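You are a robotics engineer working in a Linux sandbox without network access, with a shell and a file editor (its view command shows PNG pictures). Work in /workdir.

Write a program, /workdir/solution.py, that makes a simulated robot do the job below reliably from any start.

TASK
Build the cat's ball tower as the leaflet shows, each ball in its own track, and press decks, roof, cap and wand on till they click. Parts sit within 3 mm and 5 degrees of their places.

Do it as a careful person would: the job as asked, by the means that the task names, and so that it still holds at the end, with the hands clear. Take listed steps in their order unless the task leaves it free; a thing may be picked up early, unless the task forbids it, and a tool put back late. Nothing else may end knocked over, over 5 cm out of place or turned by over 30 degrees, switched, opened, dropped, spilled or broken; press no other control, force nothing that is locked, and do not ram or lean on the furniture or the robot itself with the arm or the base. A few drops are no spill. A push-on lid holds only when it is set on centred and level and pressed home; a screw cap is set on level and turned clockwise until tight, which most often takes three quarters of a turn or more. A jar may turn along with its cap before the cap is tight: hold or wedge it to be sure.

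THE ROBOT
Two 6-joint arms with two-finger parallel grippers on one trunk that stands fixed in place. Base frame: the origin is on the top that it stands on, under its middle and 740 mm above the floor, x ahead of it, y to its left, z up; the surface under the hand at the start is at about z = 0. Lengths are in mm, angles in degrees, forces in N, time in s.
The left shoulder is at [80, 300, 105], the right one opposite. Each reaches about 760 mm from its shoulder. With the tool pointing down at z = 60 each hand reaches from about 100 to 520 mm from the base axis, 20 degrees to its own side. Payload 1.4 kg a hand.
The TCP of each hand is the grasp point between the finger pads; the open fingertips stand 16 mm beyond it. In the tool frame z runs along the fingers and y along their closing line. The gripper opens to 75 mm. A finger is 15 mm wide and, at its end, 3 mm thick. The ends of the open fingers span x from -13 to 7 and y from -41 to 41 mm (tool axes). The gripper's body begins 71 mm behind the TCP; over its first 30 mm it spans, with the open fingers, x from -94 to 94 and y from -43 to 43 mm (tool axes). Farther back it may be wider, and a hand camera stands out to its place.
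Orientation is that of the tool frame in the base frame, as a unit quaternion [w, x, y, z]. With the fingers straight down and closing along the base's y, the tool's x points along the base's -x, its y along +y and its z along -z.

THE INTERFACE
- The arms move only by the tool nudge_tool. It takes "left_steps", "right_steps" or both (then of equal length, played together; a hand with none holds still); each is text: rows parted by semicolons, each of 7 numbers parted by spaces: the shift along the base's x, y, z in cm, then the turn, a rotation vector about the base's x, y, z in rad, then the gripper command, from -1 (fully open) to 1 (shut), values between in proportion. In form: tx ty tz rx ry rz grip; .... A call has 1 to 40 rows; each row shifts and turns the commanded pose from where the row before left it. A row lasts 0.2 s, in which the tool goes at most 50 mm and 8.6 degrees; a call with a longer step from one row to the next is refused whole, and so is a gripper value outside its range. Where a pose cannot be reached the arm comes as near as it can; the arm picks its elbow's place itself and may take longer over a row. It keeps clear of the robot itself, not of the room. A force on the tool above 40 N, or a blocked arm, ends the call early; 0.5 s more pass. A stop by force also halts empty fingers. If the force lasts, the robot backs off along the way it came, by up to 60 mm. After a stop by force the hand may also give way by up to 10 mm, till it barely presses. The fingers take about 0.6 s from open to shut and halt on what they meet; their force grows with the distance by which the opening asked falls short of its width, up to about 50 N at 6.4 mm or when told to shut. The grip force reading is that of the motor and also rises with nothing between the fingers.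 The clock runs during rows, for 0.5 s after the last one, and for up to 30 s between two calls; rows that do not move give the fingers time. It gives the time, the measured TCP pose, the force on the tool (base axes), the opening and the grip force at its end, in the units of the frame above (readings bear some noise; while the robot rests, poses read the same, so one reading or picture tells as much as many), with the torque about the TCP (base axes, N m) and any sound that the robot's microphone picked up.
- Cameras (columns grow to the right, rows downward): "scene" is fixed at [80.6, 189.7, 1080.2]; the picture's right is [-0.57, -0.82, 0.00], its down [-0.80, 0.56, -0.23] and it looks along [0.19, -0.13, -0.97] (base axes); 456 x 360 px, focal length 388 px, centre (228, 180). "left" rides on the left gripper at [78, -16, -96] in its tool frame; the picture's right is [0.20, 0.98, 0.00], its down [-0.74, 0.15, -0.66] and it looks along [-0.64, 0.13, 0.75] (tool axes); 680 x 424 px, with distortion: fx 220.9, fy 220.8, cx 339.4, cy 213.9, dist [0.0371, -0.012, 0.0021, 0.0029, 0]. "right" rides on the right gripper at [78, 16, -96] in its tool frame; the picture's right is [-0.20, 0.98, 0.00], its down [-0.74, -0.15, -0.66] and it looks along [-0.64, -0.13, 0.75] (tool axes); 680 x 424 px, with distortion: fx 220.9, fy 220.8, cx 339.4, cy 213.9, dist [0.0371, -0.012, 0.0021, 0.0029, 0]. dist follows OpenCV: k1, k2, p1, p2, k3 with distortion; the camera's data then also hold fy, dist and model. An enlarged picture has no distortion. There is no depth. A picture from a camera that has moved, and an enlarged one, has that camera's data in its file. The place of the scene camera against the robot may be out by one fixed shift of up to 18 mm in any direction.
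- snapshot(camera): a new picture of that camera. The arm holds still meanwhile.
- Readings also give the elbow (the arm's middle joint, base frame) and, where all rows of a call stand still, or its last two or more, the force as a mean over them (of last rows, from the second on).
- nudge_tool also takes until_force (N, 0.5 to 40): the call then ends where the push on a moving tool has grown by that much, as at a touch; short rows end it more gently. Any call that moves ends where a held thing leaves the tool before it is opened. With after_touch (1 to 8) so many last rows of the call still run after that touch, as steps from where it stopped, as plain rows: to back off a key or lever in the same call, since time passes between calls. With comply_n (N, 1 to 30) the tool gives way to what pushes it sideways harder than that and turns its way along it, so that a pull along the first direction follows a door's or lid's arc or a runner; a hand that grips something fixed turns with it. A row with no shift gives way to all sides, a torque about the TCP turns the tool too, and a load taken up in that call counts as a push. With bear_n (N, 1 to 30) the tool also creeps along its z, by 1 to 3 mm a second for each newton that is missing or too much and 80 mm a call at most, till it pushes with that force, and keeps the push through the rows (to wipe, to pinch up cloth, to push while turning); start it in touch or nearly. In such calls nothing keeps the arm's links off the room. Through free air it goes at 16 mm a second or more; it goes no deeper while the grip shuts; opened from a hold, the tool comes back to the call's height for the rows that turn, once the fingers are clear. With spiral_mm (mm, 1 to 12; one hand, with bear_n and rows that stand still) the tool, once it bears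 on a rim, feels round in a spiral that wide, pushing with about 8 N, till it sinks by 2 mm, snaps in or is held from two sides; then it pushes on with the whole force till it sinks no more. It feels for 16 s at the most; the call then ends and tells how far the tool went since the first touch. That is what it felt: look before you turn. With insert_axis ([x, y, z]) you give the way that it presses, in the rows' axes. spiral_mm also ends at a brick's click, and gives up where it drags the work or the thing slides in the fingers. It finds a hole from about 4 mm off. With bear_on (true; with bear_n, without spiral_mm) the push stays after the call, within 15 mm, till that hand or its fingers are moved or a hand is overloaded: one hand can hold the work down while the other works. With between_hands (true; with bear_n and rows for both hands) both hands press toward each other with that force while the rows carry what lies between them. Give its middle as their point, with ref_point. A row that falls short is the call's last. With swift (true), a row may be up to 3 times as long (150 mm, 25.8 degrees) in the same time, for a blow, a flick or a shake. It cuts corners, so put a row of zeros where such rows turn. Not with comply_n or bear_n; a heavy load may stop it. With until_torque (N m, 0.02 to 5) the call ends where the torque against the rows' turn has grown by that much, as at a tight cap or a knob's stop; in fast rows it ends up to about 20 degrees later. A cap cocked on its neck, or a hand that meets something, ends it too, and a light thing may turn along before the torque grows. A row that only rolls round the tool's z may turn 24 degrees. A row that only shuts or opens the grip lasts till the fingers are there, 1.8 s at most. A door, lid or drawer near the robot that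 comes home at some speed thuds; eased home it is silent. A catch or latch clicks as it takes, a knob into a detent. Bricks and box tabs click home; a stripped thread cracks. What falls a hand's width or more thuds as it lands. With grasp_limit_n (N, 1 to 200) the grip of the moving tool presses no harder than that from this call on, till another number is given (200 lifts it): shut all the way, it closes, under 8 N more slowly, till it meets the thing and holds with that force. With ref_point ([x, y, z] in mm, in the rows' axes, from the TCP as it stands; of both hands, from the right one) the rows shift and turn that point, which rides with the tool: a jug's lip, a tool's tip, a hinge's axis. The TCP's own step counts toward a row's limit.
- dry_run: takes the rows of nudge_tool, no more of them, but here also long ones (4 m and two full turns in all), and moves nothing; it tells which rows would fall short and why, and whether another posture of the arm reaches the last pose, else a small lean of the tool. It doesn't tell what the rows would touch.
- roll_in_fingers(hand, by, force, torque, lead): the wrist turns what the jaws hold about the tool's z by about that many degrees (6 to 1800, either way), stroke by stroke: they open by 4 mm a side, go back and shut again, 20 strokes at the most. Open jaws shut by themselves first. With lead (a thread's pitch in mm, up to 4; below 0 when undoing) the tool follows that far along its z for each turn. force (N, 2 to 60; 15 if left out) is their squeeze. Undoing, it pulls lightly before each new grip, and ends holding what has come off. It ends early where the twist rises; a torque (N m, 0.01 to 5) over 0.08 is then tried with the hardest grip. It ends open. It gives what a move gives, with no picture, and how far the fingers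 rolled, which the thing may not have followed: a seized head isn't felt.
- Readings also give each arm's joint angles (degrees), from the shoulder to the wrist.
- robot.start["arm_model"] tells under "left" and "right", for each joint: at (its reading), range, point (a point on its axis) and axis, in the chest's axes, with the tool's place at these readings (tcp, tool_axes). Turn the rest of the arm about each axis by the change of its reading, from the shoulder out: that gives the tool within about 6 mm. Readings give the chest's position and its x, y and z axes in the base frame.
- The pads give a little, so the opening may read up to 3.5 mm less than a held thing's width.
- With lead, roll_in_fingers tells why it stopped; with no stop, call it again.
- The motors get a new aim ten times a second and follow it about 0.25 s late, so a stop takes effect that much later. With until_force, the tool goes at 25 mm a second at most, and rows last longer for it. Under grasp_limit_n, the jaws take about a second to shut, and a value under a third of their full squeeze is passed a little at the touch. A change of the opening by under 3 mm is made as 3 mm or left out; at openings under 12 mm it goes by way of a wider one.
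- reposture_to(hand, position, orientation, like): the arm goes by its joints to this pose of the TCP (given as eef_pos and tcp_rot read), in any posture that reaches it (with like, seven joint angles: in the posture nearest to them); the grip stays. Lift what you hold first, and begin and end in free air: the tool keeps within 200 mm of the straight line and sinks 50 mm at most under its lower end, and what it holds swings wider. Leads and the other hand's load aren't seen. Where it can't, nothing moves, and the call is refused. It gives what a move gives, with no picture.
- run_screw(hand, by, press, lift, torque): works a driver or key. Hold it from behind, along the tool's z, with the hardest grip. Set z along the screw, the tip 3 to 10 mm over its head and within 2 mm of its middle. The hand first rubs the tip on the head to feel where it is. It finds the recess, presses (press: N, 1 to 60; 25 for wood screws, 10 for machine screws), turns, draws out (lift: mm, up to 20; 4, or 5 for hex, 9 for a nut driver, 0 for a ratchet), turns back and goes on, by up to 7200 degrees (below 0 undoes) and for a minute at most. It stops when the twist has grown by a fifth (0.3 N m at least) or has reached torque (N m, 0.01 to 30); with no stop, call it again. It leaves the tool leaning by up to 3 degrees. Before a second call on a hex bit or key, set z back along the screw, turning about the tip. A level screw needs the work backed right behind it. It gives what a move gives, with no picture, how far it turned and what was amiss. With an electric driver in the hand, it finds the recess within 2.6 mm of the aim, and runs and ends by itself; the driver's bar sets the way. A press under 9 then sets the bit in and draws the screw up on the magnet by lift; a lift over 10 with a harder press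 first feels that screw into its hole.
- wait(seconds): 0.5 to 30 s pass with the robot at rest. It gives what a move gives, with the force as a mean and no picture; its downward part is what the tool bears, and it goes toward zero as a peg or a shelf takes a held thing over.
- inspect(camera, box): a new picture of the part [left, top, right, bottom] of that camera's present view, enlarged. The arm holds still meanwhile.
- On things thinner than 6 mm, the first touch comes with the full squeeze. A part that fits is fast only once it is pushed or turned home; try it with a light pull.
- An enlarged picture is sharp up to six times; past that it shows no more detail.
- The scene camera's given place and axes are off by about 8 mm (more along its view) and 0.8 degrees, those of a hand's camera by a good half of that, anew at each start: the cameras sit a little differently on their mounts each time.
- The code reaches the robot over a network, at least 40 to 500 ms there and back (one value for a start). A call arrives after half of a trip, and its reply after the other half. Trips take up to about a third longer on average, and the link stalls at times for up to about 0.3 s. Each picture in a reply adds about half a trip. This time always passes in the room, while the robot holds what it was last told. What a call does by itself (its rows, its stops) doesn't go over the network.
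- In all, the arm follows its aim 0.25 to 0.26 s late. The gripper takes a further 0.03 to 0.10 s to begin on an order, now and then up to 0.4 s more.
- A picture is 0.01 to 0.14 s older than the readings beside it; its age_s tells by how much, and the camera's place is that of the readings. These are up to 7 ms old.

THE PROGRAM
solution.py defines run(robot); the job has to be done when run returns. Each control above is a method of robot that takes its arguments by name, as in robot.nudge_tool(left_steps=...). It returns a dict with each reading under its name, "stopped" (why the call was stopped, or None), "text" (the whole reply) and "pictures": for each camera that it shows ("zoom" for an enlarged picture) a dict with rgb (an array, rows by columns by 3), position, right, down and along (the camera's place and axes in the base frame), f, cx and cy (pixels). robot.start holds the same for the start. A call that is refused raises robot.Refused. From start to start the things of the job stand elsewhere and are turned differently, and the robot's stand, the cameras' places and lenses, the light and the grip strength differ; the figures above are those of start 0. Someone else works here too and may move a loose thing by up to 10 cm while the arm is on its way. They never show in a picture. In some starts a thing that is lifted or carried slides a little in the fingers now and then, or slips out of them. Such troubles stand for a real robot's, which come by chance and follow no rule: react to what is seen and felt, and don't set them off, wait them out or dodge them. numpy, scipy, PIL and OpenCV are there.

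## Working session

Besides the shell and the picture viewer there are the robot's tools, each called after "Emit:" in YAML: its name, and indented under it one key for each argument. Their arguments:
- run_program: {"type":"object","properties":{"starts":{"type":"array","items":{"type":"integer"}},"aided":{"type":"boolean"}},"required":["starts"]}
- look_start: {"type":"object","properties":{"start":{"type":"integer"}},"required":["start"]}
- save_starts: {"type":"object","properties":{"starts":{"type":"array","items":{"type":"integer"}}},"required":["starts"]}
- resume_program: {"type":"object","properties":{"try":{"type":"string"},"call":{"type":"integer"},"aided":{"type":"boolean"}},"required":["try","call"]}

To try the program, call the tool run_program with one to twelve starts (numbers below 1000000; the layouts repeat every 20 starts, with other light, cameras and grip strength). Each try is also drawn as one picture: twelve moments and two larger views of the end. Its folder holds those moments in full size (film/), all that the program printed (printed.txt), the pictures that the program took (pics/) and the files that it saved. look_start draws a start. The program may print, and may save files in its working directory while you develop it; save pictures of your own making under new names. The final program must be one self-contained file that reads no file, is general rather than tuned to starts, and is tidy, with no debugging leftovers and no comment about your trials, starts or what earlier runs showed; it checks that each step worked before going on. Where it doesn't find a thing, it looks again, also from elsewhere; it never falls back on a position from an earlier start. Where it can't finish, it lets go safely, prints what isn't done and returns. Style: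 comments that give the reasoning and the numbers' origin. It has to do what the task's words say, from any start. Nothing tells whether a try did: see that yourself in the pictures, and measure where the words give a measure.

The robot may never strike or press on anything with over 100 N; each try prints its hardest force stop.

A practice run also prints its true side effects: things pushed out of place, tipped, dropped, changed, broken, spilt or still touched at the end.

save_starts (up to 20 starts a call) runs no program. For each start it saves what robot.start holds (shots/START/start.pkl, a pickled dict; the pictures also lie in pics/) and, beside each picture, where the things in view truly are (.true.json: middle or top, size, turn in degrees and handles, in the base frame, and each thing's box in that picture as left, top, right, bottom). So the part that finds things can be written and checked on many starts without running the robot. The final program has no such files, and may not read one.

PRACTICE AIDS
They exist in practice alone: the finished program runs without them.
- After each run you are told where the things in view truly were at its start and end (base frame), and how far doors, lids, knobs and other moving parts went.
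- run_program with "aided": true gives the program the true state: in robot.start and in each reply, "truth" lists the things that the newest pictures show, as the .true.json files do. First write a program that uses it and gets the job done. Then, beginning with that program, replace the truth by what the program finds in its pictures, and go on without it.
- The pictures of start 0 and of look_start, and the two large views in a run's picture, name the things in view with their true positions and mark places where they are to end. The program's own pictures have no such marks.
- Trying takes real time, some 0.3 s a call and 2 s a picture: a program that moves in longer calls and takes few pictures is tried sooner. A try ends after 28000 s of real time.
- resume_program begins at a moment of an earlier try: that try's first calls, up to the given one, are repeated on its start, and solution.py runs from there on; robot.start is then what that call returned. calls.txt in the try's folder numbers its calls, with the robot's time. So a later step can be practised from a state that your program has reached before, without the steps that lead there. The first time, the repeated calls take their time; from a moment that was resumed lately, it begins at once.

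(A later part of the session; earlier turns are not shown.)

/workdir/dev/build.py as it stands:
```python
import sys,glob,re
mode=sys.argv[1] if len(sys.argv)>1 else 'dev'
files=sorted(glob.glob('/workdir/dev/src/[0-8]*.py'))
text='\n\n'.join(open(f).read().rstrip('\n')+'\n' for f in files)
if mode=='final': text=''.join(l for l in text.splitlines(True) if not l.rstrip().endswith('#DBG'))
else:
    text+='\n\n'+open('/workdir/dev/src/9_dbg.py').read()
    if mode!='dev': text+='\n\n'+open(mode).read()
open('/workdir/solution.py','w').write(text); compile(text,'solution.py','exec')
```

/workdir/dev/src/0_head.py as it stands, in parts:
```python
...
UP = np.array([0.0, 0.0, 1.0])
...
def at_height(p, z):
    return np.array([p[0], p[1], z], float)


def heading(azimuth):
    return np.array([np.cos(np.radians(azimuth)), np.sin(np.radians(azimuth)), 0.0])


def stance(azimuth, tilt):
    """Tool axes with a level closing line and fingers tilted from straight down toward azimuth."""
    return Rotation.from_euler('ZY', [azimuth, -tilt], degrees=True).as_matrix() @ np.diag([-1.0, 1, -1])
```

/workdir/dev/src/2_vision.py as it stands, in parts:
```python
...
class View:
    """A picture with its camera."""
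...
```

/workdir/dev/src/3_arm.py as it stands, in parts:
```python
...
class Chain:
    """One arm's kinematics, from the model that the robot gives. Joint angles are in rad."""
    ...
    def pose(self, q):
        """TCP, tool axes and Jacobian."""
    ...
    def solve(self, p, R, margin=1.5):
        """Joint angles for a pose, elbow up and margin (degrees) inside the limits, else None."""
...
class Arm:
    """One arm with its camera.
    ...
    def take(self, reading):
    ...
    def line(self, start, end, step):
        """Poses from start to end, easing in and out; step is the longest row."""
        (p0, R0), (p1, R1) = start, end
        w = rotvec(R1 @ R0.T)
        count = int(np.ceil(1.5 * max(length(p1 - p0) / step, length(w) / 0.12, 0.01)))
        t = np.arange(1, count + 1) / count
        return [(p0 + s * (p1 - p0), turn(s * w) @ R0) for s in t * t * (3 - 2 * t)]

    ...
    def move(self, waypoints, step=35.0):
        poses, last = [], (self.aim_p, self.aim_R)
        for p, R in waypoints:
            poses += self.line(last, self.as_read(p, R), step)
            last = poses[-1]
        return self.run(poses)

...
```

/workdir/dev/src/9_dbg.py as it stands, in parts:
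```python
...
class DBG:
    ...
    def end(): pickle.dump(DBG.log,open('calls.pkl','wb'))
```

View /workdir/pics/a.png

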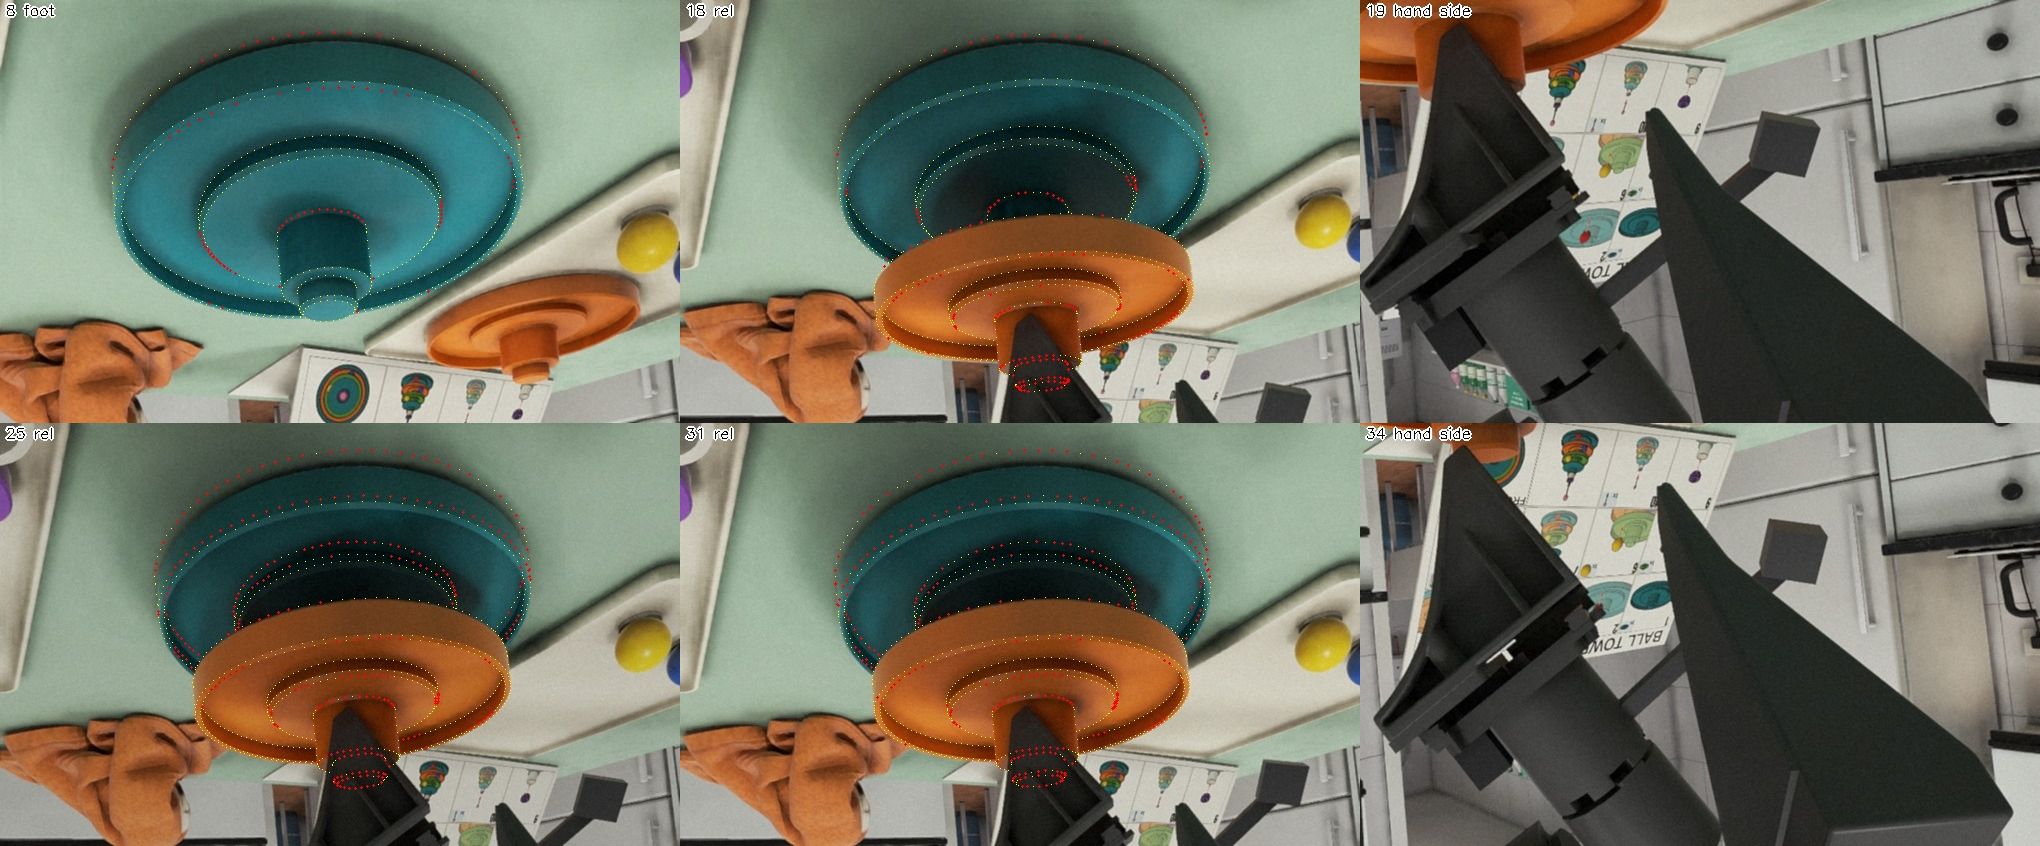

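```bash
cd /workdir && cat > dev/lib.py <<'EOF'
import glob,pickle,sys,os
for f in sorted(glob.glob('/workdir/dev/src/*.py')): exec(compile(open(f).read(),f,'exec'))
DBG.say=staticmethod(lambda *a: print(*[round(float(x),2) if isinstance(x,(float,np.floating)) else x for x in a]))
def loadv(path):
    tag,pic,gains,eye,axes,data=pickle.load(open(path,'rb'))
    pic['rgb']=cv2.imdecode(pic['png'],1); v=View(pic,gains); v.eye,v.axes=eye,axes; v.tag,v.data=tag,data
    return v
def start(n): return pickle.load(open(f'/workdir/shots/{n}/start.pkl','rb'))
def chain(side,n=0):
    s=start(n); return Chain(s['arm_model'][side],np.array(s['chest position']))
def show(v,name):
    im=np.ascontiguousarray(v.picture['rgb'][...,::-1]).copy()
    for px,good in getattr(v,'marks',[])[-4:]:
        for q,g in zip(px,good): cv2.circle(im,tuple(int(x) for x in np.round(q)),1,(0,255,255) if g else (0,0,255),-1)
    cv2.imwrite(name,im)
EOF
cat > dev/stiff.py <<'EOF'
exec(open('/workdir/dev/lib.py').read())
log=pickle.load(open('runs/007_start1/calls.pkl','rb'))
C=chain('left',1)
np.set_printoptions(precision=2)
X=[];Y=[]
for r in log:
    if r['side']!='left': continue
    qa=C.solve(r['aim_p'],r['aim_R'],-5); q=C.solve(r['p'],r['R'],-5)
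    if qa is None or q is None: continue
    p,R,J=C.pose(q); tau=J.T@np.r_[np.array(r['F'])/1000,r['M']]
    print(r['t'],r['n'],np.degrees(q-qa),tau, np.degrees(q-r['q']) if r['t']<12 else '')
    X.append(q-qa);Y.append(tau)
X=np.array(X);Y=np.array(Y)
EOF
python3 dev/stiff.py
```

```text
2.4 8 [ 0.47  0.39 -0.57  1.33 -0.41  0.22] [ 0.2  -0.34 -0.96 -0.56 -0.14  0.05] [-0.03 -0.    0.06 -0.02 -0.01 -0.07]
7.9 12 [-0.55 -0.32 -0.9   1.2  -0.79  0.09] [-0.53 -0.38 -0.43 -0.04  0.26 -0.09] [-0.03  0.02  0.03  0.01  0.02 -0.  ]
13.6 10 [ 0.7  -1.12  1.   -0.62 -0.32 -0.55] [ 0.37  0.37  1.5   1.06 -0.18 -0.02] 
16.6 11 [ 0.15 -0.31 -0.53  0.62 -0.06 -0.12] [ 0.4  -0.37 -0.93 -0.54 -0.17  0.07] 
18.8 8 [ 0.14  0.16  0.35 -0.25  0.16  0.07] [ 0.29 -0.22 -0.4  -0.2  -0.12  0.02] 
21.0 8 [-0.11  0.14  0.33 -0.18  0.11  0.07] [ 0.44 -0.09 -0.63 -0.46 -0.16  0.03] 
23.2 8 [-0.13  0.19  0.26  0.03 -0.18  0.  ] [ 0.12  0.12 -0.18 -0.19 -0.05  0.03] 
26.2 11 [-0.03 -0.47 -0.39  0.07  0.16 -0.05] [ 0.   -0.6  -1.39 -0.81  0.04 -0.04] 
28.4 8 [ 0.18 -0.19 -0.22  0.07  0.07  0.08] [ 0.51 -0.24 -0.15 -0.   -0.24  0.05] 
30.5 8 [-0.05  0.1   0.01 -0.09 -0.04  0.01] [ 0.29 -0.57 -0.64 -0.21 -0.12  0.04] 
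32.9 8 [-0.02  0.03  0.1  -0.22 -0.02  0.06] [ 0.04 -0.27 -0.4  -0.18  0.    0.01] 
34.1 2 [ 0.02 -0.02  0.02 -0.    0.01  0.02] [ 0.15 -0.08  0.16  0.18  0.05 -0.04] 
36.3 7 [-0.07  1.77  1.63 -0.9   0.05 -0.04] [-0.1   1.09  1.02  0.21  0.05 -0.05] 
39.9 14 [-0.24 -0.86  1.89 -0.5  -0.22  0.66] [-0.24  1.88  3.14  2.05  0.06  0.01] 
42.3 9 [-0.05  0.18  0.19  0.85 -0.15  0.4 ] [ 0.25  0.21  0.47  0.34 -0.12  0.09] 
44.5 8 [ 0.1   0.17  0.19  0.05 -0.01 -0.1 ] [ 0.12 -0.24 -0.74 -0.56 -0.04  0.05] 
46.7 8 [-0.03  0.16  0.21 -0.22 -0.06 -0.11] [ 0.13  0.42  0.02 -0.2  -0.04  0.08] 
48.9 8 [ 0.06  0.09  0.28 -0.3   0.16  0.04] [ 0.42  0.57  0.21 -0.09 -0.14  0.06] 
51.6 8 [ 0.16  1.12 -0.57  0.53  0.19  0.05] [-0.27  0.34 -0.81 -0.96  0.14 -0.01] 
53.7 8 [ 0.07 -0.09  0.33 -0.29 -0.02  0.  ] [-0.26 -0.27 -1.55 -1.31  0.13 -0.02] 
55.9 8 [ 0.07 -0.03  0.2  -0.14  0.1   0.02] [ 0.39  0.18 -0.48 -0.55 -0.09  0.01] 
58.4 8 [-0.25 -0.13  0.29 -0.17 -0.31  0.07] [-0.09  0.98  0.24 -0.29  0.07 -0.01] 
60.6 8 [-0.1  -0.03 -0.25  0.33  0.06 -0.09] [-0.35  0.37 -0.58 -0.73  0.15 -0.03] 
62.8 8 [ 0.    0.03 -0.37  0.23  0.01 -0.12] [-0.43  1.08  0.66  0.06  0.19 -0.06] 
65.0 8 [ 0.1  -0.15  0.12 -0.37  0.06  0.03] [-0.48  0.98 -0.24 -0.75  0.19 -0.06] 
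67.4 8 [-0.07 -1.04  0.58 -0.34 -0.17  0.09] [ 0.61  0.68  1.07  0.67 -0.24  0.1 ] 
69.6 8 [ 0.06 -0.06 -0.5   0.32  0.28  0.15] [-0.08  0.7   0.49  0.12  0.05 -0.01] 
71.8 8 [ 0.07 -0.14 -0.41  0.27 -0.15 -0.11] [ 0.06  0.37  0.22  0.05 -0.05  0.02] 
74.0 8 [ 0.01 -0.12  0.1  -0.15  0.07 -0.06] [-0.16 -0.47 -0.83 -0.51  0.1   0.02] 
75.4 2 [ 0.1  -0.01 -0.27  0.64 -0.01 -0.01] [-0.04 -0.15 -0.55 -0.41  0.   -0.01] 
76.7 2 [ 0.06 -0.1  -0.14  0.6  -0.03 -0.05] [ 0.16 -0.34 -0.64 -0.39 -0.07  0.02] 
77.9 2 [ 0.08 -0.03 -0.56  0.6   0.13 -0.  ] [-0.49 -0.91 -0.85 -0.28  0.15 -0.05] 
79.2 2 [ 0.02 -0.09 -0.57  0.7   0.11 -0.  ] [-0.35 -0.24 -0.47 -0.27  0.13 -0.01] 
80.4 2 [ 0.04 -0.23 -0.79  0.93  0.15 -0.04] [-0.28 -0.64 -0.83 -0.39  0.1  -0.02] 
81.7 2 [ 0.12 -0.36 -0.81  0.98  0.23  0.01] [-0.07 -1.59 -1.57 -0.47  0.01 -0.01] 
83.0 2 [ 0.04 -0.52 -1.33  1.51  0.14 -0.03] [-0.07 -2.72 -2.5  -0.76 -0.17  0.08] 
84.4 3 [ 0.01 -0.87 -1.65  1.89  0.04  0.07] [-0.2  -3.07 -2.59 -0.63 -0.19  0.13] 
85.6 3 [ 0.01 -1.4  -1.83  2.14 -0.06  0.01] [-0.4  -4.52 -3.32 -0.58 -0.13  0.07] 
87.0 3 [-0.03 -1.94 -2.    2.45 -0.13  0.1 ] [-0.35 -4.62 -3.27 -0.5  -0.13  0.14] 
88.2 3 [ 0.06 -2.57 -2.01  2.61 -0.02  0.12] [-0.95 -5.54 -3.58 -0.34  0.09  0.05] 
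89.7 3 [ 0.06 -3.06 -2.29  3.11 -0.04  0.08] [-0.03 -5.67 -3.59 -0.3  -0.22  0.11] 
90.8 3 [ 0.05 -3.61 -2.45  3.44  0.04  0.28] [-0.89 -6.5  -3.88 -0.17  0.11  0.02] 
92.3 3 [-0.02 -4.19 -2.61  3.87 -0.12  0.21] [-0.5  -7.2  -4.1  -0.05 -0.01  0.04] 
93.5 3 [-0.02 -4.68 -2.89  4.36 -0.16  0.17] [ 0.1  -7.85 -4.18  0.17 -0.2   0.11] 
96.4 9 [-0.07 -0.26  0.09  0.01 -0.07  0.06] [ 0.16 -0.67  0.53  0.72 -0.12  0.05] 
97.8 2 [-0.05 -0.32  0.11 -0.47 -0.1   0.05] [-0.28  0.32  0.58  0.4   0.08 -0.03] 
99.2 3 [ 0.02  0.64  1.16 -2.42  0.01 -0.02] [ 0.24  0.97  0.96  0.38 -0.11  0.02] 
```

```bash
cd /workdir && cat > dev/exp2.py <<'EOF'
def run(robot):
  out=[]
  try:
    rng=np.random.default_rng(0)
    for side,az,r,z,tilt in (('left',-45,420,130,30),('right',35,380,220,42)):
        A=Arm(robot,side)
        p0=A.base+r*heading(az)+z*UP; R0=stance(az,tilt)
        A.move([(at_height(A.p,135),A.R),(p0,R0)])
        q0=A.chain.solve(p0,R0)
        seq=[np.full(6,v) for v in np.r_[np.arange(0.3,2.5,.3),np.arange(2.1,-2.5,-.3),np.arange(-2.1,0.1,.3)]]
        seq=[s*[1,1,-1,1,1,1] for s in seq]
        seq+=[rng.uniform(-2.2,2.2,6) for _ in range(25)]
        for k,d in enumerate(seq):
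            qa=q0+np.radians(d); p,R,_=A.chain.pose(qa)
            A.run(A.line((A.aim_p,A.aim_R),(p,R),20))
            q=A.chain.solve(A.read_p,A.read_R,-5)
            q2=q
            if k%8==7:
                A.take(robot.wait(seconds=1.0)); q2=A.chain.solve(A.read_p,A.read_R,-5)
            out.append((side,np.degrees(qa-q0),np.degrees(q-q0),np.degrees(q2-q0),np.degrees(A.q-q0)))
        A.move([(A.base+heading(0)*300+200*UP,stance(0,30))])
  finally:
    pickle.dump(out,open('id.pkl','wb')); DBG.end()
EOF
python3 dev/build.py dev/exp2.py
```

```text
(no output)
```

Emit:
run_program:
  starts: [1,2]

```text
start 1: the program ran to its end; ended at 138 s after 132 calls; force stops 0; side effects: none; picture: runs/008_start1/film.png
truly, at the start (base frame, mm): ball tower foot middle [372.0, -54.0, 30.0], turned -92.0 degrees; track ball middle [274.0, 274.0, 22.0], turned -87.0 degrees; track ball middle [278.0, 204.0, 22.0], turned -87.0 degrees; track ball middle [283.0, 134.0, 22.0], turned -87.0 degrees; catnip pot middle [266.0, -239.0, 28.0], turned -95.0 degrees; wide deck middle [431.0, 213.0, 33.0], turned -87.0 degrees; narrow deck middle [447.0, -321.0, 33.0], turned -95.0 degrees; tower roof middle [296.0, -370.0, 24.0], turned -95.0 degrees; vented cap middle [338.0, -246.0, 16.0], turned -95.0 degrees; teaser wand middle [491.0, -433.0, 59.0], turned -95.0 degrees; parts tray middle [380.0, -335.0, 9.0], turned -95.0 degrees; parts tray middle [386.0, 210.0, 7.0], turned -87.0 degrees; leaflet middle [664.0, 256.0, 133.0], turned -90.0 degrees; orange t-shirt middle [673.0, -141.0, 32.0], its own corners (two of the hem, then the upper outer ends) [[594.0, -145.0, 1.0], [666.0, -137.0, 1.0], [722.0, -239.0, 1.0], [618.0, -64.0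, 1.0]], the middle of its top edge [757.0, -164.0, 5.0], 21% lying open
truly, at the end (base frame, mm): ball tower foot middle [372.0, -54.0, 30.0], turned -92.0 degrees; track ball middle [274.0, 274.0, 22.0], turned -87.0 degrees; track ball middle [278.0, 204.0, 22.0], turned -87.0 degrees; track ball middle [283.0, 134.0, 22.0], turned -87.0 degrees; catnip pot middle [266.0, -239.0, 28.0], turned -95.0 degrees; wide deck middle [431.0, 213.0, 33.0], turned -87.0 degrees; narrow deck middle [447.0, -321.0, 33.0], turned -95.0 degrees; tower roof middle [296.0, -370.0, 24.0], turned -95.0 degrees; vented cap middle [338.0, -246.0, 16.0], turned -95.0 degrees; teaser wand middle [491.0, -433.0, 59.0], turned -95.0 degrees; parts tray middle [380.0, -335.0, 9.0], turned -95.0 degrees; parts tray middle [386.0, 210.0, 7.0], turned -87.0 degrees; leaflet middle [664.0, 256.0, 133.0], turned -90.0 degrees; orange t-shirt middle [673.0, -141.0, 32.0], its own corners (two of the hem, then the upper outer ends) [[594.0, -145.0, 1.0], [666.0, -137.0, 1.0], [722.0, -239.0, 1.0], [618.0, -64.0, 1.0]], the middle of its top edge [757.0, -164.0, 5.0], 21% lying open

start 2: the program ran to its end; ended at 154 s after 132 calls; force stops 0; side effects: none; picture: runs/008_start2/film.png
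truly, at the start (base frame, mm): ball tower foot middle [362.0, -56.0, 30.0], turned -75.0 degrees; track ball middle [282.0, 290.0, 22.0], turned -90.0 degrees; track ball middle [282.0, 220.0, 22.0], turned -90.0 degrees; catnip pot middle [257.0, -274.0, 28.0], turned -85.0 degrees; wide deck middle [435.0, 220.0, 33.0], turned -90.0 degrees; narrow deck middle [449.0, -323.0, 33.0], turned -85.0 degrees; tower roof middle [309.0, -398.0, 24.0], turned -85.0 degrees; vented cap middle [328.0, -268.0, 16.0], turned -85.0 degrees; parts tray middle [385.0, -349.0, 9.0], turned -85.0 degrees; parts tray middle [390.0, 220.0, 7.0], turned -90.0 degrees; leaflet middle [671.0, 213.0, 133.0], turned -91.0 degrees; orange t-shirt middle [673.0, -141.0, 32.0], its own corners (two of the hem, then the upper outer ends) [[594.0, -145.0, 1.0], [666.0, -137.0, 1.0], [722.0, -239.0, 1.0], [618.0, -64.0, 1.0]], the middle of its top edge [757.0, -164.0, 5.0], 21% lying open
truly, at the end (base frame, mm): ball tower foot middle [362.0, -56.0, 30.0], turned -75.0 degrees; track ball middle [282.0, 290.0, 22.0], turned -90.0 degrees; track ball middle [282.0, 220.0, 22.0], turned -90.0 degrees; track ball middle [282.0, 150.0, 22.0], turned -90.0 degrees; catnip pot middle [257.0, -274.0, 28.0], turned -85.0 degrees; wide deck middle [435.0, 220.0, 33.0], turned -90.0 degrees; narrow deck middle [449.0, -323.0, 33.0], turned -85.0 degrees; tower roof middle [309.0, -398.0, 24.0], turned -85.0 degrees; vented cap middle [328.0, -268.0, 16.0], turned -85.0 degrees; teaser wand middle [512.0, -426.0, 59.0], turned -85.0 degrees; parts tray middle [385.0, -349.0, 9.0], turned -85.0 degrees; parts tray middle [390.0, 220.0, 7.0], turned -90.0 degrees; leaflet middle [671.0, 213.0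, 133.0], turned -91.0 degrees; orange t-shirt middle [673.0, -141.0, 32.0], its own corners (two of the hem, then the upper outer ends) [[594.0, -145.0, 1.0], [666.0, -137.0, 1.0], [722.0, -239.0, 1.0], [618.0, -64.0, 1.0]], the middle of its top edge [757.0, -164.0, 5.0], 21% lying open
```

```bash
cd /workdir && cat > dev/plot_id.py <<'EOF'
import pickle,numpy as np,cv2
W=300;H=300
im=np.full((4*H,6*W,3),255,np.uint8)
row=0
for run in ('008_start1','008_start2'):
    out=pickle.load(open(f'runs/{run}/id.pkl','rb'))
    for side in ('left','right'):
        o=[x for x in out if x[0]==side]
        a=np.array([x[1] for x in o]);q=np.array([x[2] for x in o]);q2=np.array([x[3] for x in o])
        print(run,side,'creep',np.abs(q2-q).max(0).round(2))
        for j in range(6):
            P=lambda x,y:(int(j*W+W/2+x*55),int(row*H+H/2-y*55))
            cv2.line(im,P(-2.6,-2.6),P(2.6,2.6),(200,200,200)); cv2.rectangle(im,P(-2.6,-2.6),P(2.6,2.6),(0,0,0))
            for k in range(-2,3): cv2.line(im,P(k,-2.6),P(k,2.6),(235,235,235)); cv2.line(im,P(-2.6,k),P(2.6,k),(235,235,235))
            n=len(o)-25
            for k in range(len(o)):
                c=(255,0,0) if k<n else ((0,0,255) if a[k,j]>q[k-1,j] else (0,160,0))
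                cv2.circle(im,P(a[k,j],q[k,j]),2,c,-1)
                if 0<k<n: cv2.line(im,P(a[k-1,j],q[k-1,j]),P(a[k,j],q[k,j]),c)
        row+=1
cv2.imwrite('pics/a.png',im)
EOF
python3 dev/plot_id.py
```

```text
008_start1 left creep [0.07 0.05 0.25 0.23 0.25 0.46]
008_start1 right creep [0.07 0.28 0.2  0.25 0.11 0.15]
008_start2 left creep [0.09 0.13 0.33 0.32 0.44 0.19]
008_start2 right creep [0.23 0.34 0.34 0.32 0.29 0.16]
```

View /workdir/pics/a.png

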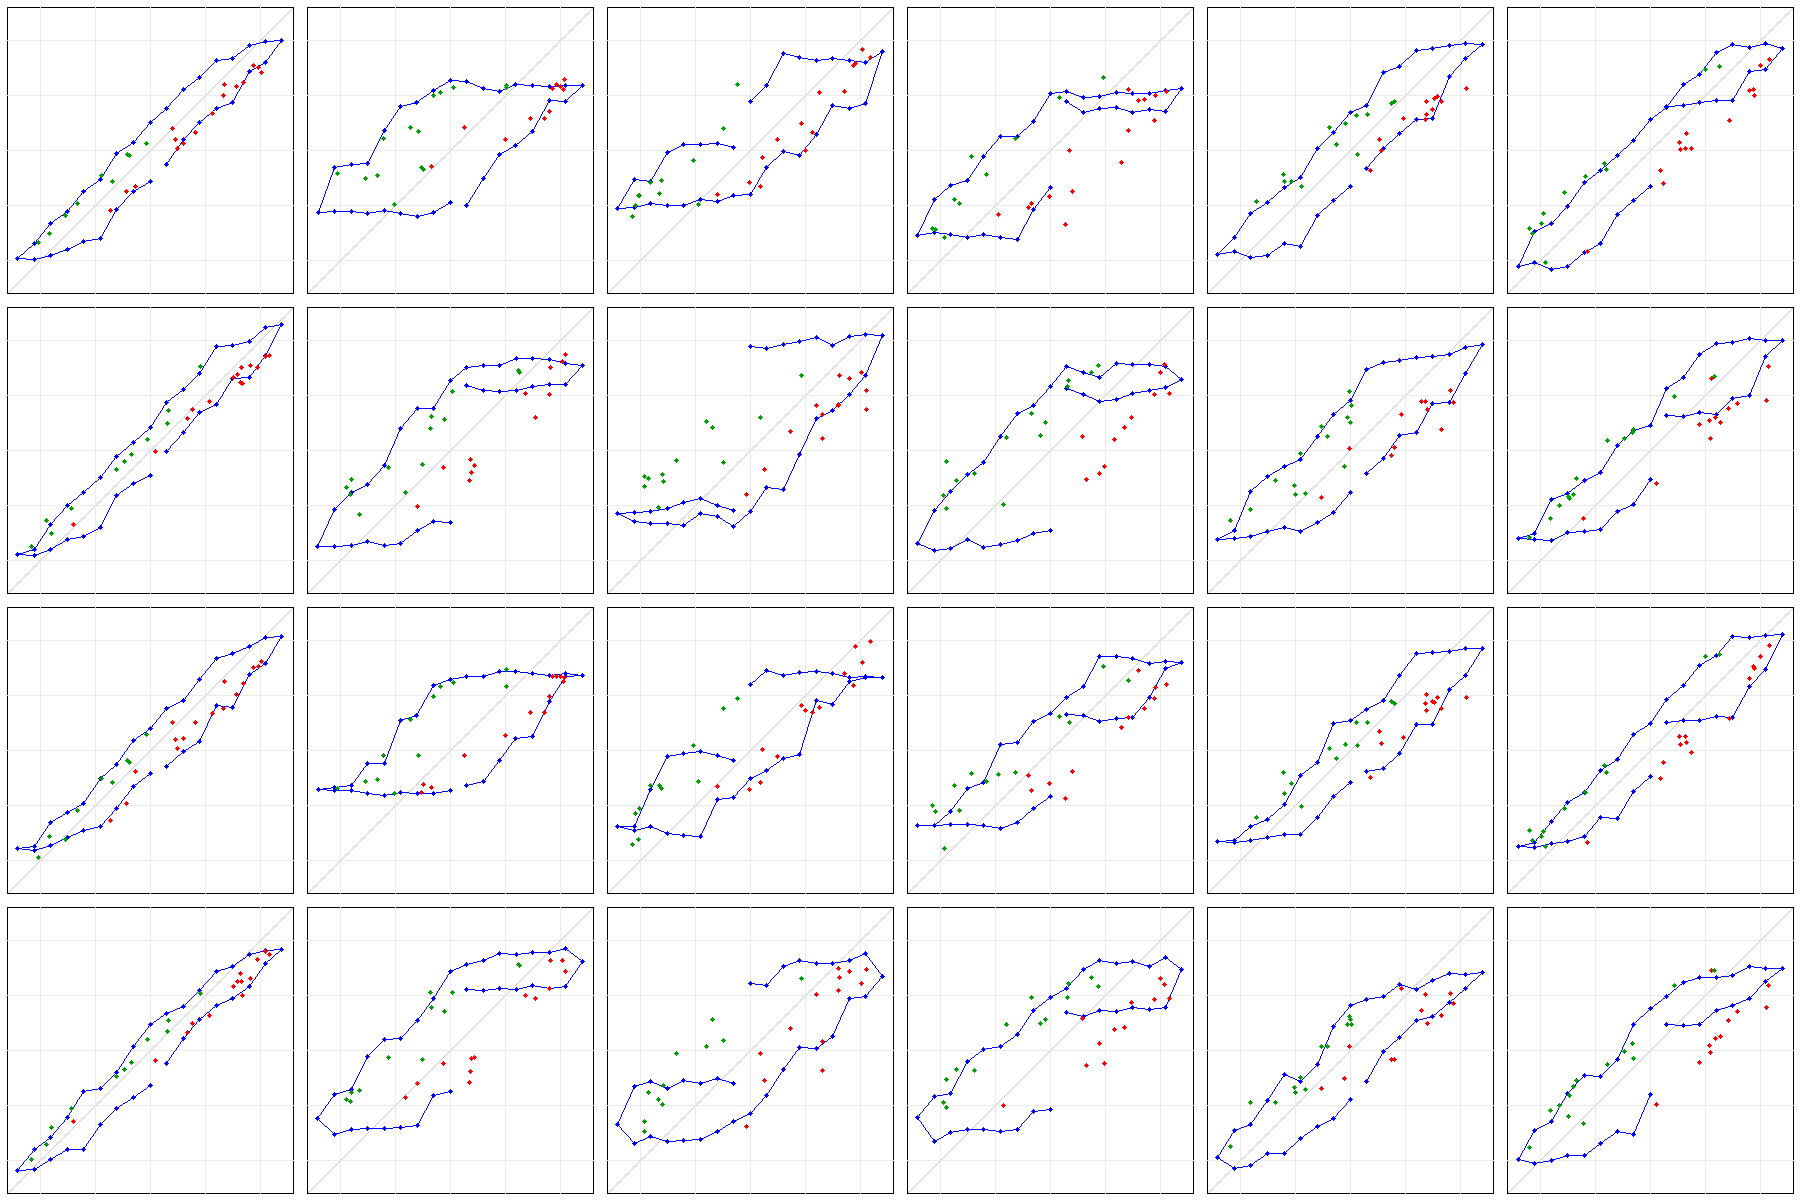

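```bash
cd /workdir && python3 - <<'EOF'
import pickle,numpy as np
np.set_printoptions(precision=2,suppress=True,linewidth=200)
out=pickle.load(open('runs/008_start1/id.pkl','rb'))
for o in out[:36]: print(o[1][0].round(1),o[2],o[4], (o[3]-o[2]) if np.any(o[3]!=o[2]) else '')
for o in out[36:50]: print(o[1],o[2],o[4], (o[3]-o[2]) if np.any(o[3]!=o[2]) else '')
EOF
```

```text
0.3 [-0.26 -1.    0.05  0.88 -0.34  0.79] [-0.3  -1.01  0.08  0.84 -0.3   0.79] 
0.6 [ 0.2  -0.52  0.13  0.69  0.02  0.82] [ 0.1  -0.51  0.08  0.74 -0.1   0.79] 
0.9 [ 0.5  -0.08  0.1   0.76  0.3   0.87] [ 0.5  -0.01  0.08  0.84  0.3   0.79] 
1.2 [0.75 0.08 0.09 0.78 0.55 0.9 ] [0.7  0.09 0.08 0.84 0.5  0.89] 
1.5 [ 0.86  0.33 -0.05  0.68  0.58  0.9 ] [ 0.9   0.39 -0.22  0.84  0.6   0.89] 
1.8 [ 1.43  0.91 -0.58  0.74  1.34  1.43] [ 1.5   0.89 -0.62  0.84  1.4   1.29] 
2.1 [ 1.59  0.88 -0.55  0.7   1.66  1.46] [ 1.6   0.89 -0.62  0.84  1.6   1.49] 
2.4 [ 1.99  1.17 -1.06  1.11  1.91  1.84] [ 2.    1.19 -1.12  1.14  2.    1.99] [-0.    0.02 -0.   -0.03  0.03  0.1 ]
2.1 [ 1.98  1.17 -1.04  1.08  1.94  1.94] [ 2.    1.29 -1.12  1.24  2.    1.89] 
1.8 [ 1.91  1.15 -0.97  1.02  1.9   1.87] [ 1.9   1.29 -1.12  1.24  2.    1.89] 
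1.5 [ 1.67  1.18 -1.    1.03  1.85  1.91] [ 1.7   1.29 -1.22  1.24  1.9   1.89] 
1.2 [ 1.63  1.18 -1.02  1.05  1.8   1.77] [ 1.7   1.19 -1.12  1.14  1.9   1.69] 
0.9 [ 1.31  1.07 -0.89  0.97  1.51  1.38] [ 1.3   1.19 -1.12  1.14  1.5   1.29] 
0.6 [ 1.1   1.12 -0.94  0.96  1.41  1.19] [ 1.1   1.29 -1.12  1.14  1.3   1.09] 
0.3 [ 0.75  1.24 -0.83  1.07  0.81  0.78] [ 0.7   1.19 -0.82  1.04  0.8   0.69] 
0.0 [ 0.49  1.26 -0.82  1.03  0.69  0.55] [ 0.5   1.19 -0.72  1.04  0.7   0.49] [-0.01 -0.02  0.02 -0.   -0.01 -0.01]
-0.3 [ 0.13  1.09 -0.31  0.51  0.32  0.17] [ 0.1   1.09 -0.42  0.64  0.3   0.09] 
-0.6 [-0.06  0.85 -0.02  0.25  0.03 -0.1 ] [-0.1   0.89 -0.12  0.34 -0.1  -0.11] 
-0.9 [-0.54  0.79 -0.11  0.25 -0.49 -0.38] [-0.5   0.79 -0.02  0.14 -0.4  -0.31] 
-1.2 [-0.75  0.35  0.29 -0.12 -0.69 -0.58] [-0.8   0.29  0.28 -0.06 -0.8  -0.61] 
-1.5 [-1.11 -0.25  0.81 -0.56 -0.95 -1.02] [-1.2  -0.31  0.78 -0.56 -1.1  -1.11] 
-1.8 [-1.33 -0.26  0.76 -0.65 -1.16 -1.34] [-1.4  -0.31  0.78 -0.66 -1.2  -1.31] 
-2.1 [-1.71 -0.31  0.84 -0.91 -1.59 -1.49] [-1.8  -0.31  0.78 -0.86 -1.7  -1.61] 
-2.4 [-1.97 -1.14  1.78 -1.55 -1.9  -2.13] [-2.   -1.11  1.58 -1.56 -1.9  -2.11] [-0.03  0.05 -0.25  0.1   0.02 -0.04]
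-2.1 [-1.99 -1.12  1.59 -1.49 -1.84 -2.05] [-2.   -1.11  1.58 -1.56 -1.9  -2.11] 
-1.8 [-1.92 -1.12  1.62 -1.54 -1.96 -2.17] [-1.9  -1.11  1.58 -1.56 -1.8  -2.11] 
-1.5 [-1.82 -1.15  1.67 -1.58 -1.92 -2.12] [-1.7  -1.11  1.58 -1.56 -1.8  -2.11] 
-1.2 [-1.66 -1.11  1.62 -1.53 -1.69 -1.86] [-1.7  -1.11  1.58 -1.56 -1.7  -1.91] 
-0.9 [-1.62 -1.16  1.68 -1.59 -1.75 -1.7 ] [-1.6  -1.11  1.58 -1.56 -1.7  -1.71] 
-0.6 [-1.08 -1.21  1.75 -1.63 -1.19 -1.17] [-1.1  -1.11  1.58 -1.56 -1.3  -1.21] 
-0.3 [-0.76 -1.14  1.17 -1.08 -0.92 -0.92] [-0.7  -1.11  0.98 -0.86 -0.9  -0.91] 
0.0 [-0.58 -0.95  0.88 -0.68 -0.66 -0.66] [-0.6  -1.01  0.88 -0.66 -0.7  -0.71] [ 0.01  0.05 -0.08  0.03  0.01  0.01]
0.6 [ 0.12 -0.99 -0.82 -1.43  0.56  1.09] [ 0.1  -1.01 -0.92 -1.36  0.6   0.99] 
0.5 [ 0.2   0.19 -0.67  0.98  0.88 -1.43] [ 0.2   0.29 -0.82  1.04  1.   -1.41] 
1.6 [ 1.16 -0.43 -0.01 -0.12  0.97 -0.38] [ 1.1  -0.41 -0.02 -0.16  0.9  -0.41] 
-0.9 [-0.46 -0.31 -1.   -0.98  0.84  0.04] [-0.4  -0.21 -1.12 -0.86  0.9   0.09] 
[ 0.51 -0.51  2.19  2.12  0.82  0.66] [ 0.03 -0.33  1.68  1.06  0.88  0.29] [-0.   -0.31  1.58  1.14  0.9   0.29] 
[ 0.83 -0.49 -1.61  0.97  0.11 -0.83] [ 0.32 -0.36 -0.56  1.32  0.63 -0.24] [ 0.3  -0.31 -0.62  1.44  0.6  -0.21] 
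[-0.06  1.71  1.91 -0.63  0.31 -0.78] [ 0.12  0.56  1.57  0.22  0.64 -0.35] [ 0.1   0.59  1.58  0.24  0.7  -0.31] 
[ 0.41 -0.71 -0.48  1.72 -1.2   0.54] [ 0.39  0.41  0.39  0.92 -0.44  0.14] [ 0.4   0.39  0.28  1.24 -0.5   0.19] [-0.03  0.   -0.04  0.23 -0.07  0.1 ]
[-1.83  1.46  1.26 -1.15  1.66 -1.94] [-1.53  0.56  1.04 -0.45  0.88 -1.15] [-1.5   0.59  0.88 -0.26  0.9  -1.21] 
[-0.72 -1.54 -0.22  1.3  -1.19 -1.97] [-1.11 -0.52  1.19 -0.24 -0.56 -1.34] [-1.1  -0.41  0.98 -0.06 -0.6  -1.31] 
[-0.42 -1.33 -1.8   0.35 -0.89  0.76] [-0.76 -0.47 -0.6  -0.   -0.66  0.02] [-0.8  -0.51 -0.62  0.04 -0.7  -0.01] 
[-1.32  1.95 -0.59 -1.74  0.57  1.88] [-0.98  1.19 -0.8  -0.9  -0.    1.1 ] [-1.    1.19 -0.82 -0.96 -0.1   1.09] 
[-0.26  2.   -0.   -0.33  0.53  2.18] [-0.66  1.16 -0.59 -0.97  0.18  1.64] [-0.7   1.19 -0.72 -0.96  0.1   1.49] 
[ 1.98 -0.18  1.13 -0.01  0.13  1.26] [ 1.5   1.05  0.32 -0.84 -0.07  1.51] [ 1.5   0.99  0.28 -0.86 -0.    1.49] 
[-0.38  1.03  0.93  1.9  -1.69  1.01] [-0.1   1.14  0.49  0.54 -0.94  1.46] [-0.1   1.19  0.48  0.54 -0.9   1.39] 
[ 1.88  2.06 -2.14  1.6   2.12  2.01] [ 1.53  1.1  -1.2   0.91  1.12  1.54] [ 1.5   1.19 -1.32  1.04  1.4   1.49] [-0.04 -0.01 -0.02  0.01  0.25 -0.  ]
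[-1.55  2.08  1.72  1.42 -0.09 -1.18] [-1.19  1.29  1.06  1.09  0.48 -0.48] [-1.2   1.29  1.08  1.14  0.5  -0.51] 
[ 1.33  1.86 -1.03  0.17 -0.25  1.9 ] [ 0.99  1.13 -0.2   0.96  0.1   0.98] [ 1.    1.19 -0.32  1.04  0.1   1.09] 
```

```bash
cd /workdir && cat > dev/exp3.py <<'EOF'
def run(robot):
  out=[]
  B=np.array([.55,1.4,1.3,1.3,.8,.8])
  alt=lambda s:np.array(s)*(-1)**np.arange(len(s))
  V={'a2.2x.8':np.r_[alt(2.2*.8**np.arange(6)),0],
     'b2.4x.87':np.r_[alt(2.4*.87**np.arange(8)),0],
     'c slow':np.r_[np.repeat(alt(1.5*.85**np.arange(6)),2),0],
     'd ramp':np.r_[-2,-2,-1.3,-.6,0,.4,.6,.6,0],
     'e lin12':np.r_[alt(np.linspace(2.0,.9,12)),0],
     'f lin8':np.r_[alt(np.linspace(1.7,1.0,8)),0]}
  try:
    rng=np.random.default_rng(0)
    for side,az,r,z,tilt in (('right',35,400,220,42),):
        A=Arm(robot,side)
        p0=A.base+r*heading(az)+z*UP; R0=stance(az,tilt)
        A.move([(at_height(A.p,135),A.R),(p0,R0)])
        q0=A.chain.solve(p0,R0)
        for mask,tag in ((np.array([1,1,-1,1,-1,1]),'all'),(np.array([0,0,0,1,1,0]),'fine')):
          for name,sizes in V.items():
            for k in range(12):
                d=rng.uniform(-1,1,6)*abs(mask)
                A.run([A.chain.pose(q0+np.radians(d+s*B*mask))[:2] for s in sizes])
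                q=A.chain.solve(A.read_p,A.read_R,-5)
                out.append((tag,name,d,np.degrees(q-q0),np.degrees(A.q-q0),(A.read_p-A.aim_p)@stance(az,0)))
  finally:
    pickle.dump(out,open('id.pkl','wb')); DBG.end()
EOF
python3 dev/build.py dev/exp3.py
```

```text
(no output)
```

Emit:
run_program:
  starts: [1,2,3]
  aided: true

```text
start 1: the program ran to its end; ended at 376 s after 145 calls; force stops 0; side effects: none; picture: runs/009_start1/film.png
truly, at the start (base frame, mm): ball tower foot middle [372.0, -54.0, 30.0], turned -92.0 degrees; track ball middle [274.0, 274.0, 22.0], turned -87.0 degrees; track ball middle [278.0, 204.0, 22.0], turned -87.0 degrees; track ball middle [283.0, 134.0, 22.0], turned -87.0 degrees; catnip pot middle [266.0, -239.0, 28.0], turned -95.0 degrees; wide deck middle [431.0, 213.0, 33.0], turned -87.0 degrees; narrow deck middle [447.0, -321.0, 33.0], turned -95.0 degrees; tower roof middle [296.0, -370.0, 24.0], turned -95.0 degrees; vented cap middle [338.0, -246.0, 16.0], turned -95.0 degrees; teaser wand middle [491.0, -433.0, 59.0], turned -95.0 degrees; parts tray middle [380.0, -335.0, 9.0], turned -95.0 degrees; parts tray middle [386.0, 210.0, 7.0], turned -87.0 degrees; leaflet middle [664.0, 256.0, 133.0], turned -90.0 degrees; orange t-shirt middle [673.0, -141.0, 32.0], its own corners (two of the hem, then the upper outer ends) [[594.0, -145.0, 1.0], [666.0, -137.0, 1.0], [722.0, -239.0, 1.0], [618.0, -64.0, 1.0]], the middle of its top edge [757.0, -164.0, 5.0], 21% lying open
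truly, at the end (base frame, mm): ball tower foot middle [372.0, -54.0, 30.0], turned -92.0 degrees; track ball middle [274.0, 274.0, 22.0], turned -87.0 degrees; track ball middle [278.0, 204.0, 22.0], turned -87.0 degrees; track ball middle [283.0, 134.0, 22.0], turned -87.0 degrees; catnip pot middle [266.0, -239.0, 28.0], turned -95.0 degrees; wide deck middle [431.0, 213.0, 33.0], turned -87.0 degrees; narrow deck middle [447.0, -321.0, 33.0], turned -95.0 degrees; tower roof middle [296.0, -370.0, 24.0], turned -95.0 degrees; vented cap middle [338.0, -246.0, 16.0], turned -95.0 degrees; teaser wand middle [491.0, -433.0, 59.0], turned -95.0 degrees; parts tray middle [386.0, 210.0, 7.0], turned -87.0 degrees; leaflet middle [664.0, 256.0, 133.0], turned -90.0 degrees; parts tray middle [380.0, -335.0, 9.0], turned -95.0 degrees; orange t-shirt middle [673.0, -141.0, 32.0], its own corners (two of the hem, then the upper outer ends) [[594.0, -145.0, 1.0], [666.0, -137.0, 1.0], [722.0, -239.0, 1.0], [618.0, -64.0, 1.0]], the middle of its top edge [757.0, -164.0, 5.0], 21% lying open

start 2: the program ran to its end; ended at 393 s after 145 calls; force stops 0; side effects: none; picture: runs/009_start2/film.png
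truly, at the start (base frame, mm): ball tower foot middle [362.0, -56.0, 30.0], turned -75.0 degrees; track ball middle [282.0, 290.0, 22.0], turned -90.0 degrees; track ball middle [282.0, 220.0, 22.0], turned -90.0 degrees; catnip pot middle [257.0, -274.0, 28.0], turned -85.0 degrees; wide deck middle [435.0, 220.0, 33.0], turned -90.0 degrees; narrow deck middle [449.0, -323.0, 33.0], turned -85.0 degrees; tower roof middle [309.0, -398.0, 24.0], turned -85.0 degrees; vented cap middle [328.0, -268.0, 16.0], turned -85.0 degrees; parts tray middle [385.0, -349.0, 9.0], turned -85.0 degrees; parts tray middle [390.0, 220.0, 7.0], turned -90.0 degrees; leaflet middle [671.0, 213.0, 133.0], turned -91.0 degrees; orange t-shirt middle [673.0, -141.0, 32.0], its own corners (two of the hem, then the upper outer ends) [[594.0, -145.0, 1.0], [666.0, -137.0, 1.0], [722.0, -239.0, 1.0], [618.0, -64.0, 1.0]], the middle of its top edge [757.0, -164.0, 5.0], 21% lying open
truly, at the end (base frame, mm): ball tower foot middle [362.0, -56.0, 30.0], turned -75.0 degrees; track ball middle [282.0, 290.0, 22.0], turned -90.0 degrees; track ball middle [282.0, 220.0, 22.0], turned -90.0 degrees; catnip pot middle [257.0, -274.0, 28.0], turned -85.0 degrees; wide deck middle [435.0, 220.0, 33.0], turned -90.0 degrees; narrow deck middle [449.0, -323.0, 33.0], turned -85.0 degrees; tower roof middle [309.0, -398.0, 24.0], turned -85.0 degrees; vented cap middle [328.0, -268.0, 16.0], turned -85.0 degrees; teaser wand middle [512.0, -426.0, 59.0], turned -85.0 degrees; parts tray middle [390.0, 220.0, 7.0], turned -90.0 degrees; leaflet middle [671.0, 213.0, 133.0], turned -91.0 degrees; orange t-shirt middle [673.0, -141.0, 32.0], its own corners (two of the hem, then the upper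 outer ends) [[594.0, -145.0, 1.0], [666.0, -137.0, 1.0], [722.0, -239.0, 1.0], [618.0, -64.0, 1.0]], the middle of its top edge [757.0, -164.0, 5.0], 21% lying open; parts tray middle [385.0, -349.0, 9.0], turned -85.0 degrees

start 3: the program ran to its end; ended at 376 s after 145 calls; force stops 0; side effects: none; picture: runs/009_start3/film.png
truly, at the start (base frame, mm): ball tower foot middle [325.0, -99.0, 30.0], turned -85.0 degrees; track ball middle [232.0, 240.0, 22.0], turned -90.0 degrees; track ball middle [232.0, 170.0, 22.0], turned -90.0 degrees; track ball middle [232.0, 100.0, 22.0], turned -90.0 degrees; catnip pot middle [235.0, -282.0, 28.0], turned -99.0 degrees; wide deck middle [385.0, 170.0, 33.0], turned -90.0 degrees; narrow deck middle [412.0, -374.0, 33.0], turned -99.0 degrees; tower roof middle [258.0, -414.0, 24.0], turned -99.0 degrees; vented cap middle [306.0, -292.0, 16.0], turned -99.0 degrees; teaser wand middle [449.0, -489.0, 59.0], turned -99.0 degrees; parts tray middle [343.0, -384.0, 9.0], turned -99.0 degrees; parts tray middle [340.0, 170.0, 7.0], turned -90.0 degrees; leaflet middle [617.0, 162.0, 133.0], turned -88.0 degrees; orange t-shirt middle [623.0, -191.0, 32.0], its own corners (two of the hem, then the upper outer ends) [[544.0, -195.0, 1.0], [616.0, -187.0, 1.0], [672.0, -289.0, 1.0], [568.0, -114.0, 1.0]], the middle of its top edge [707.0, -214.0, 5.0], 21% lying open
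truly, at the end (base frame, mm): ball tower foot middle [325.0, -99.0, 30.0], turned -85.0 degrees; track ball middle [232.0, 240.0, 22.0], turned -90.0 degrees; track ball middle [232.0, 170.0, 22.0], turned -90.0 degrees; track ball middle [232.0, 100.0, 22.0], turned -90.0 degrees; catnip pot middle [235.0, -282.0, 28.0], turned -99.0 degrees; wide deck middle [385.0, 170.0, 33.0], turned -90.0 degrees; narrow deck middle [412.0, -374.0, 33.0], turned -99.0 degrees; tower roof middle [258.0, -414.0, 24.0], turned -99.0 degrees; vented cap middle [306.0, -292.0, 16.0], turned -99.0 degrees; teaser wand middle [449.0, -489.0, 59.0], turned -99.0 degrees; parts tray middle [340.0, 170.0, 7.0], turned -90.0 degrees; leaflet middle [617.0, 162.0, 133.0], turned -88.0 degrees; orange t-shirt middle [623.0, -191.0, 32.0], its own corners (two of the hem, then the upper outer ends) [[544.0, -195.0, 1.0], [616.0, -187.0, 1.0], [672.0, -289.0, 1.0], [568.0, -114.0, 1.0]], the middle of its top edge [707.0, -214.0, 5.0], 21% lying open; parts tray middle [343.0, -384.0, 9.0], turned -99.0 degrees
```

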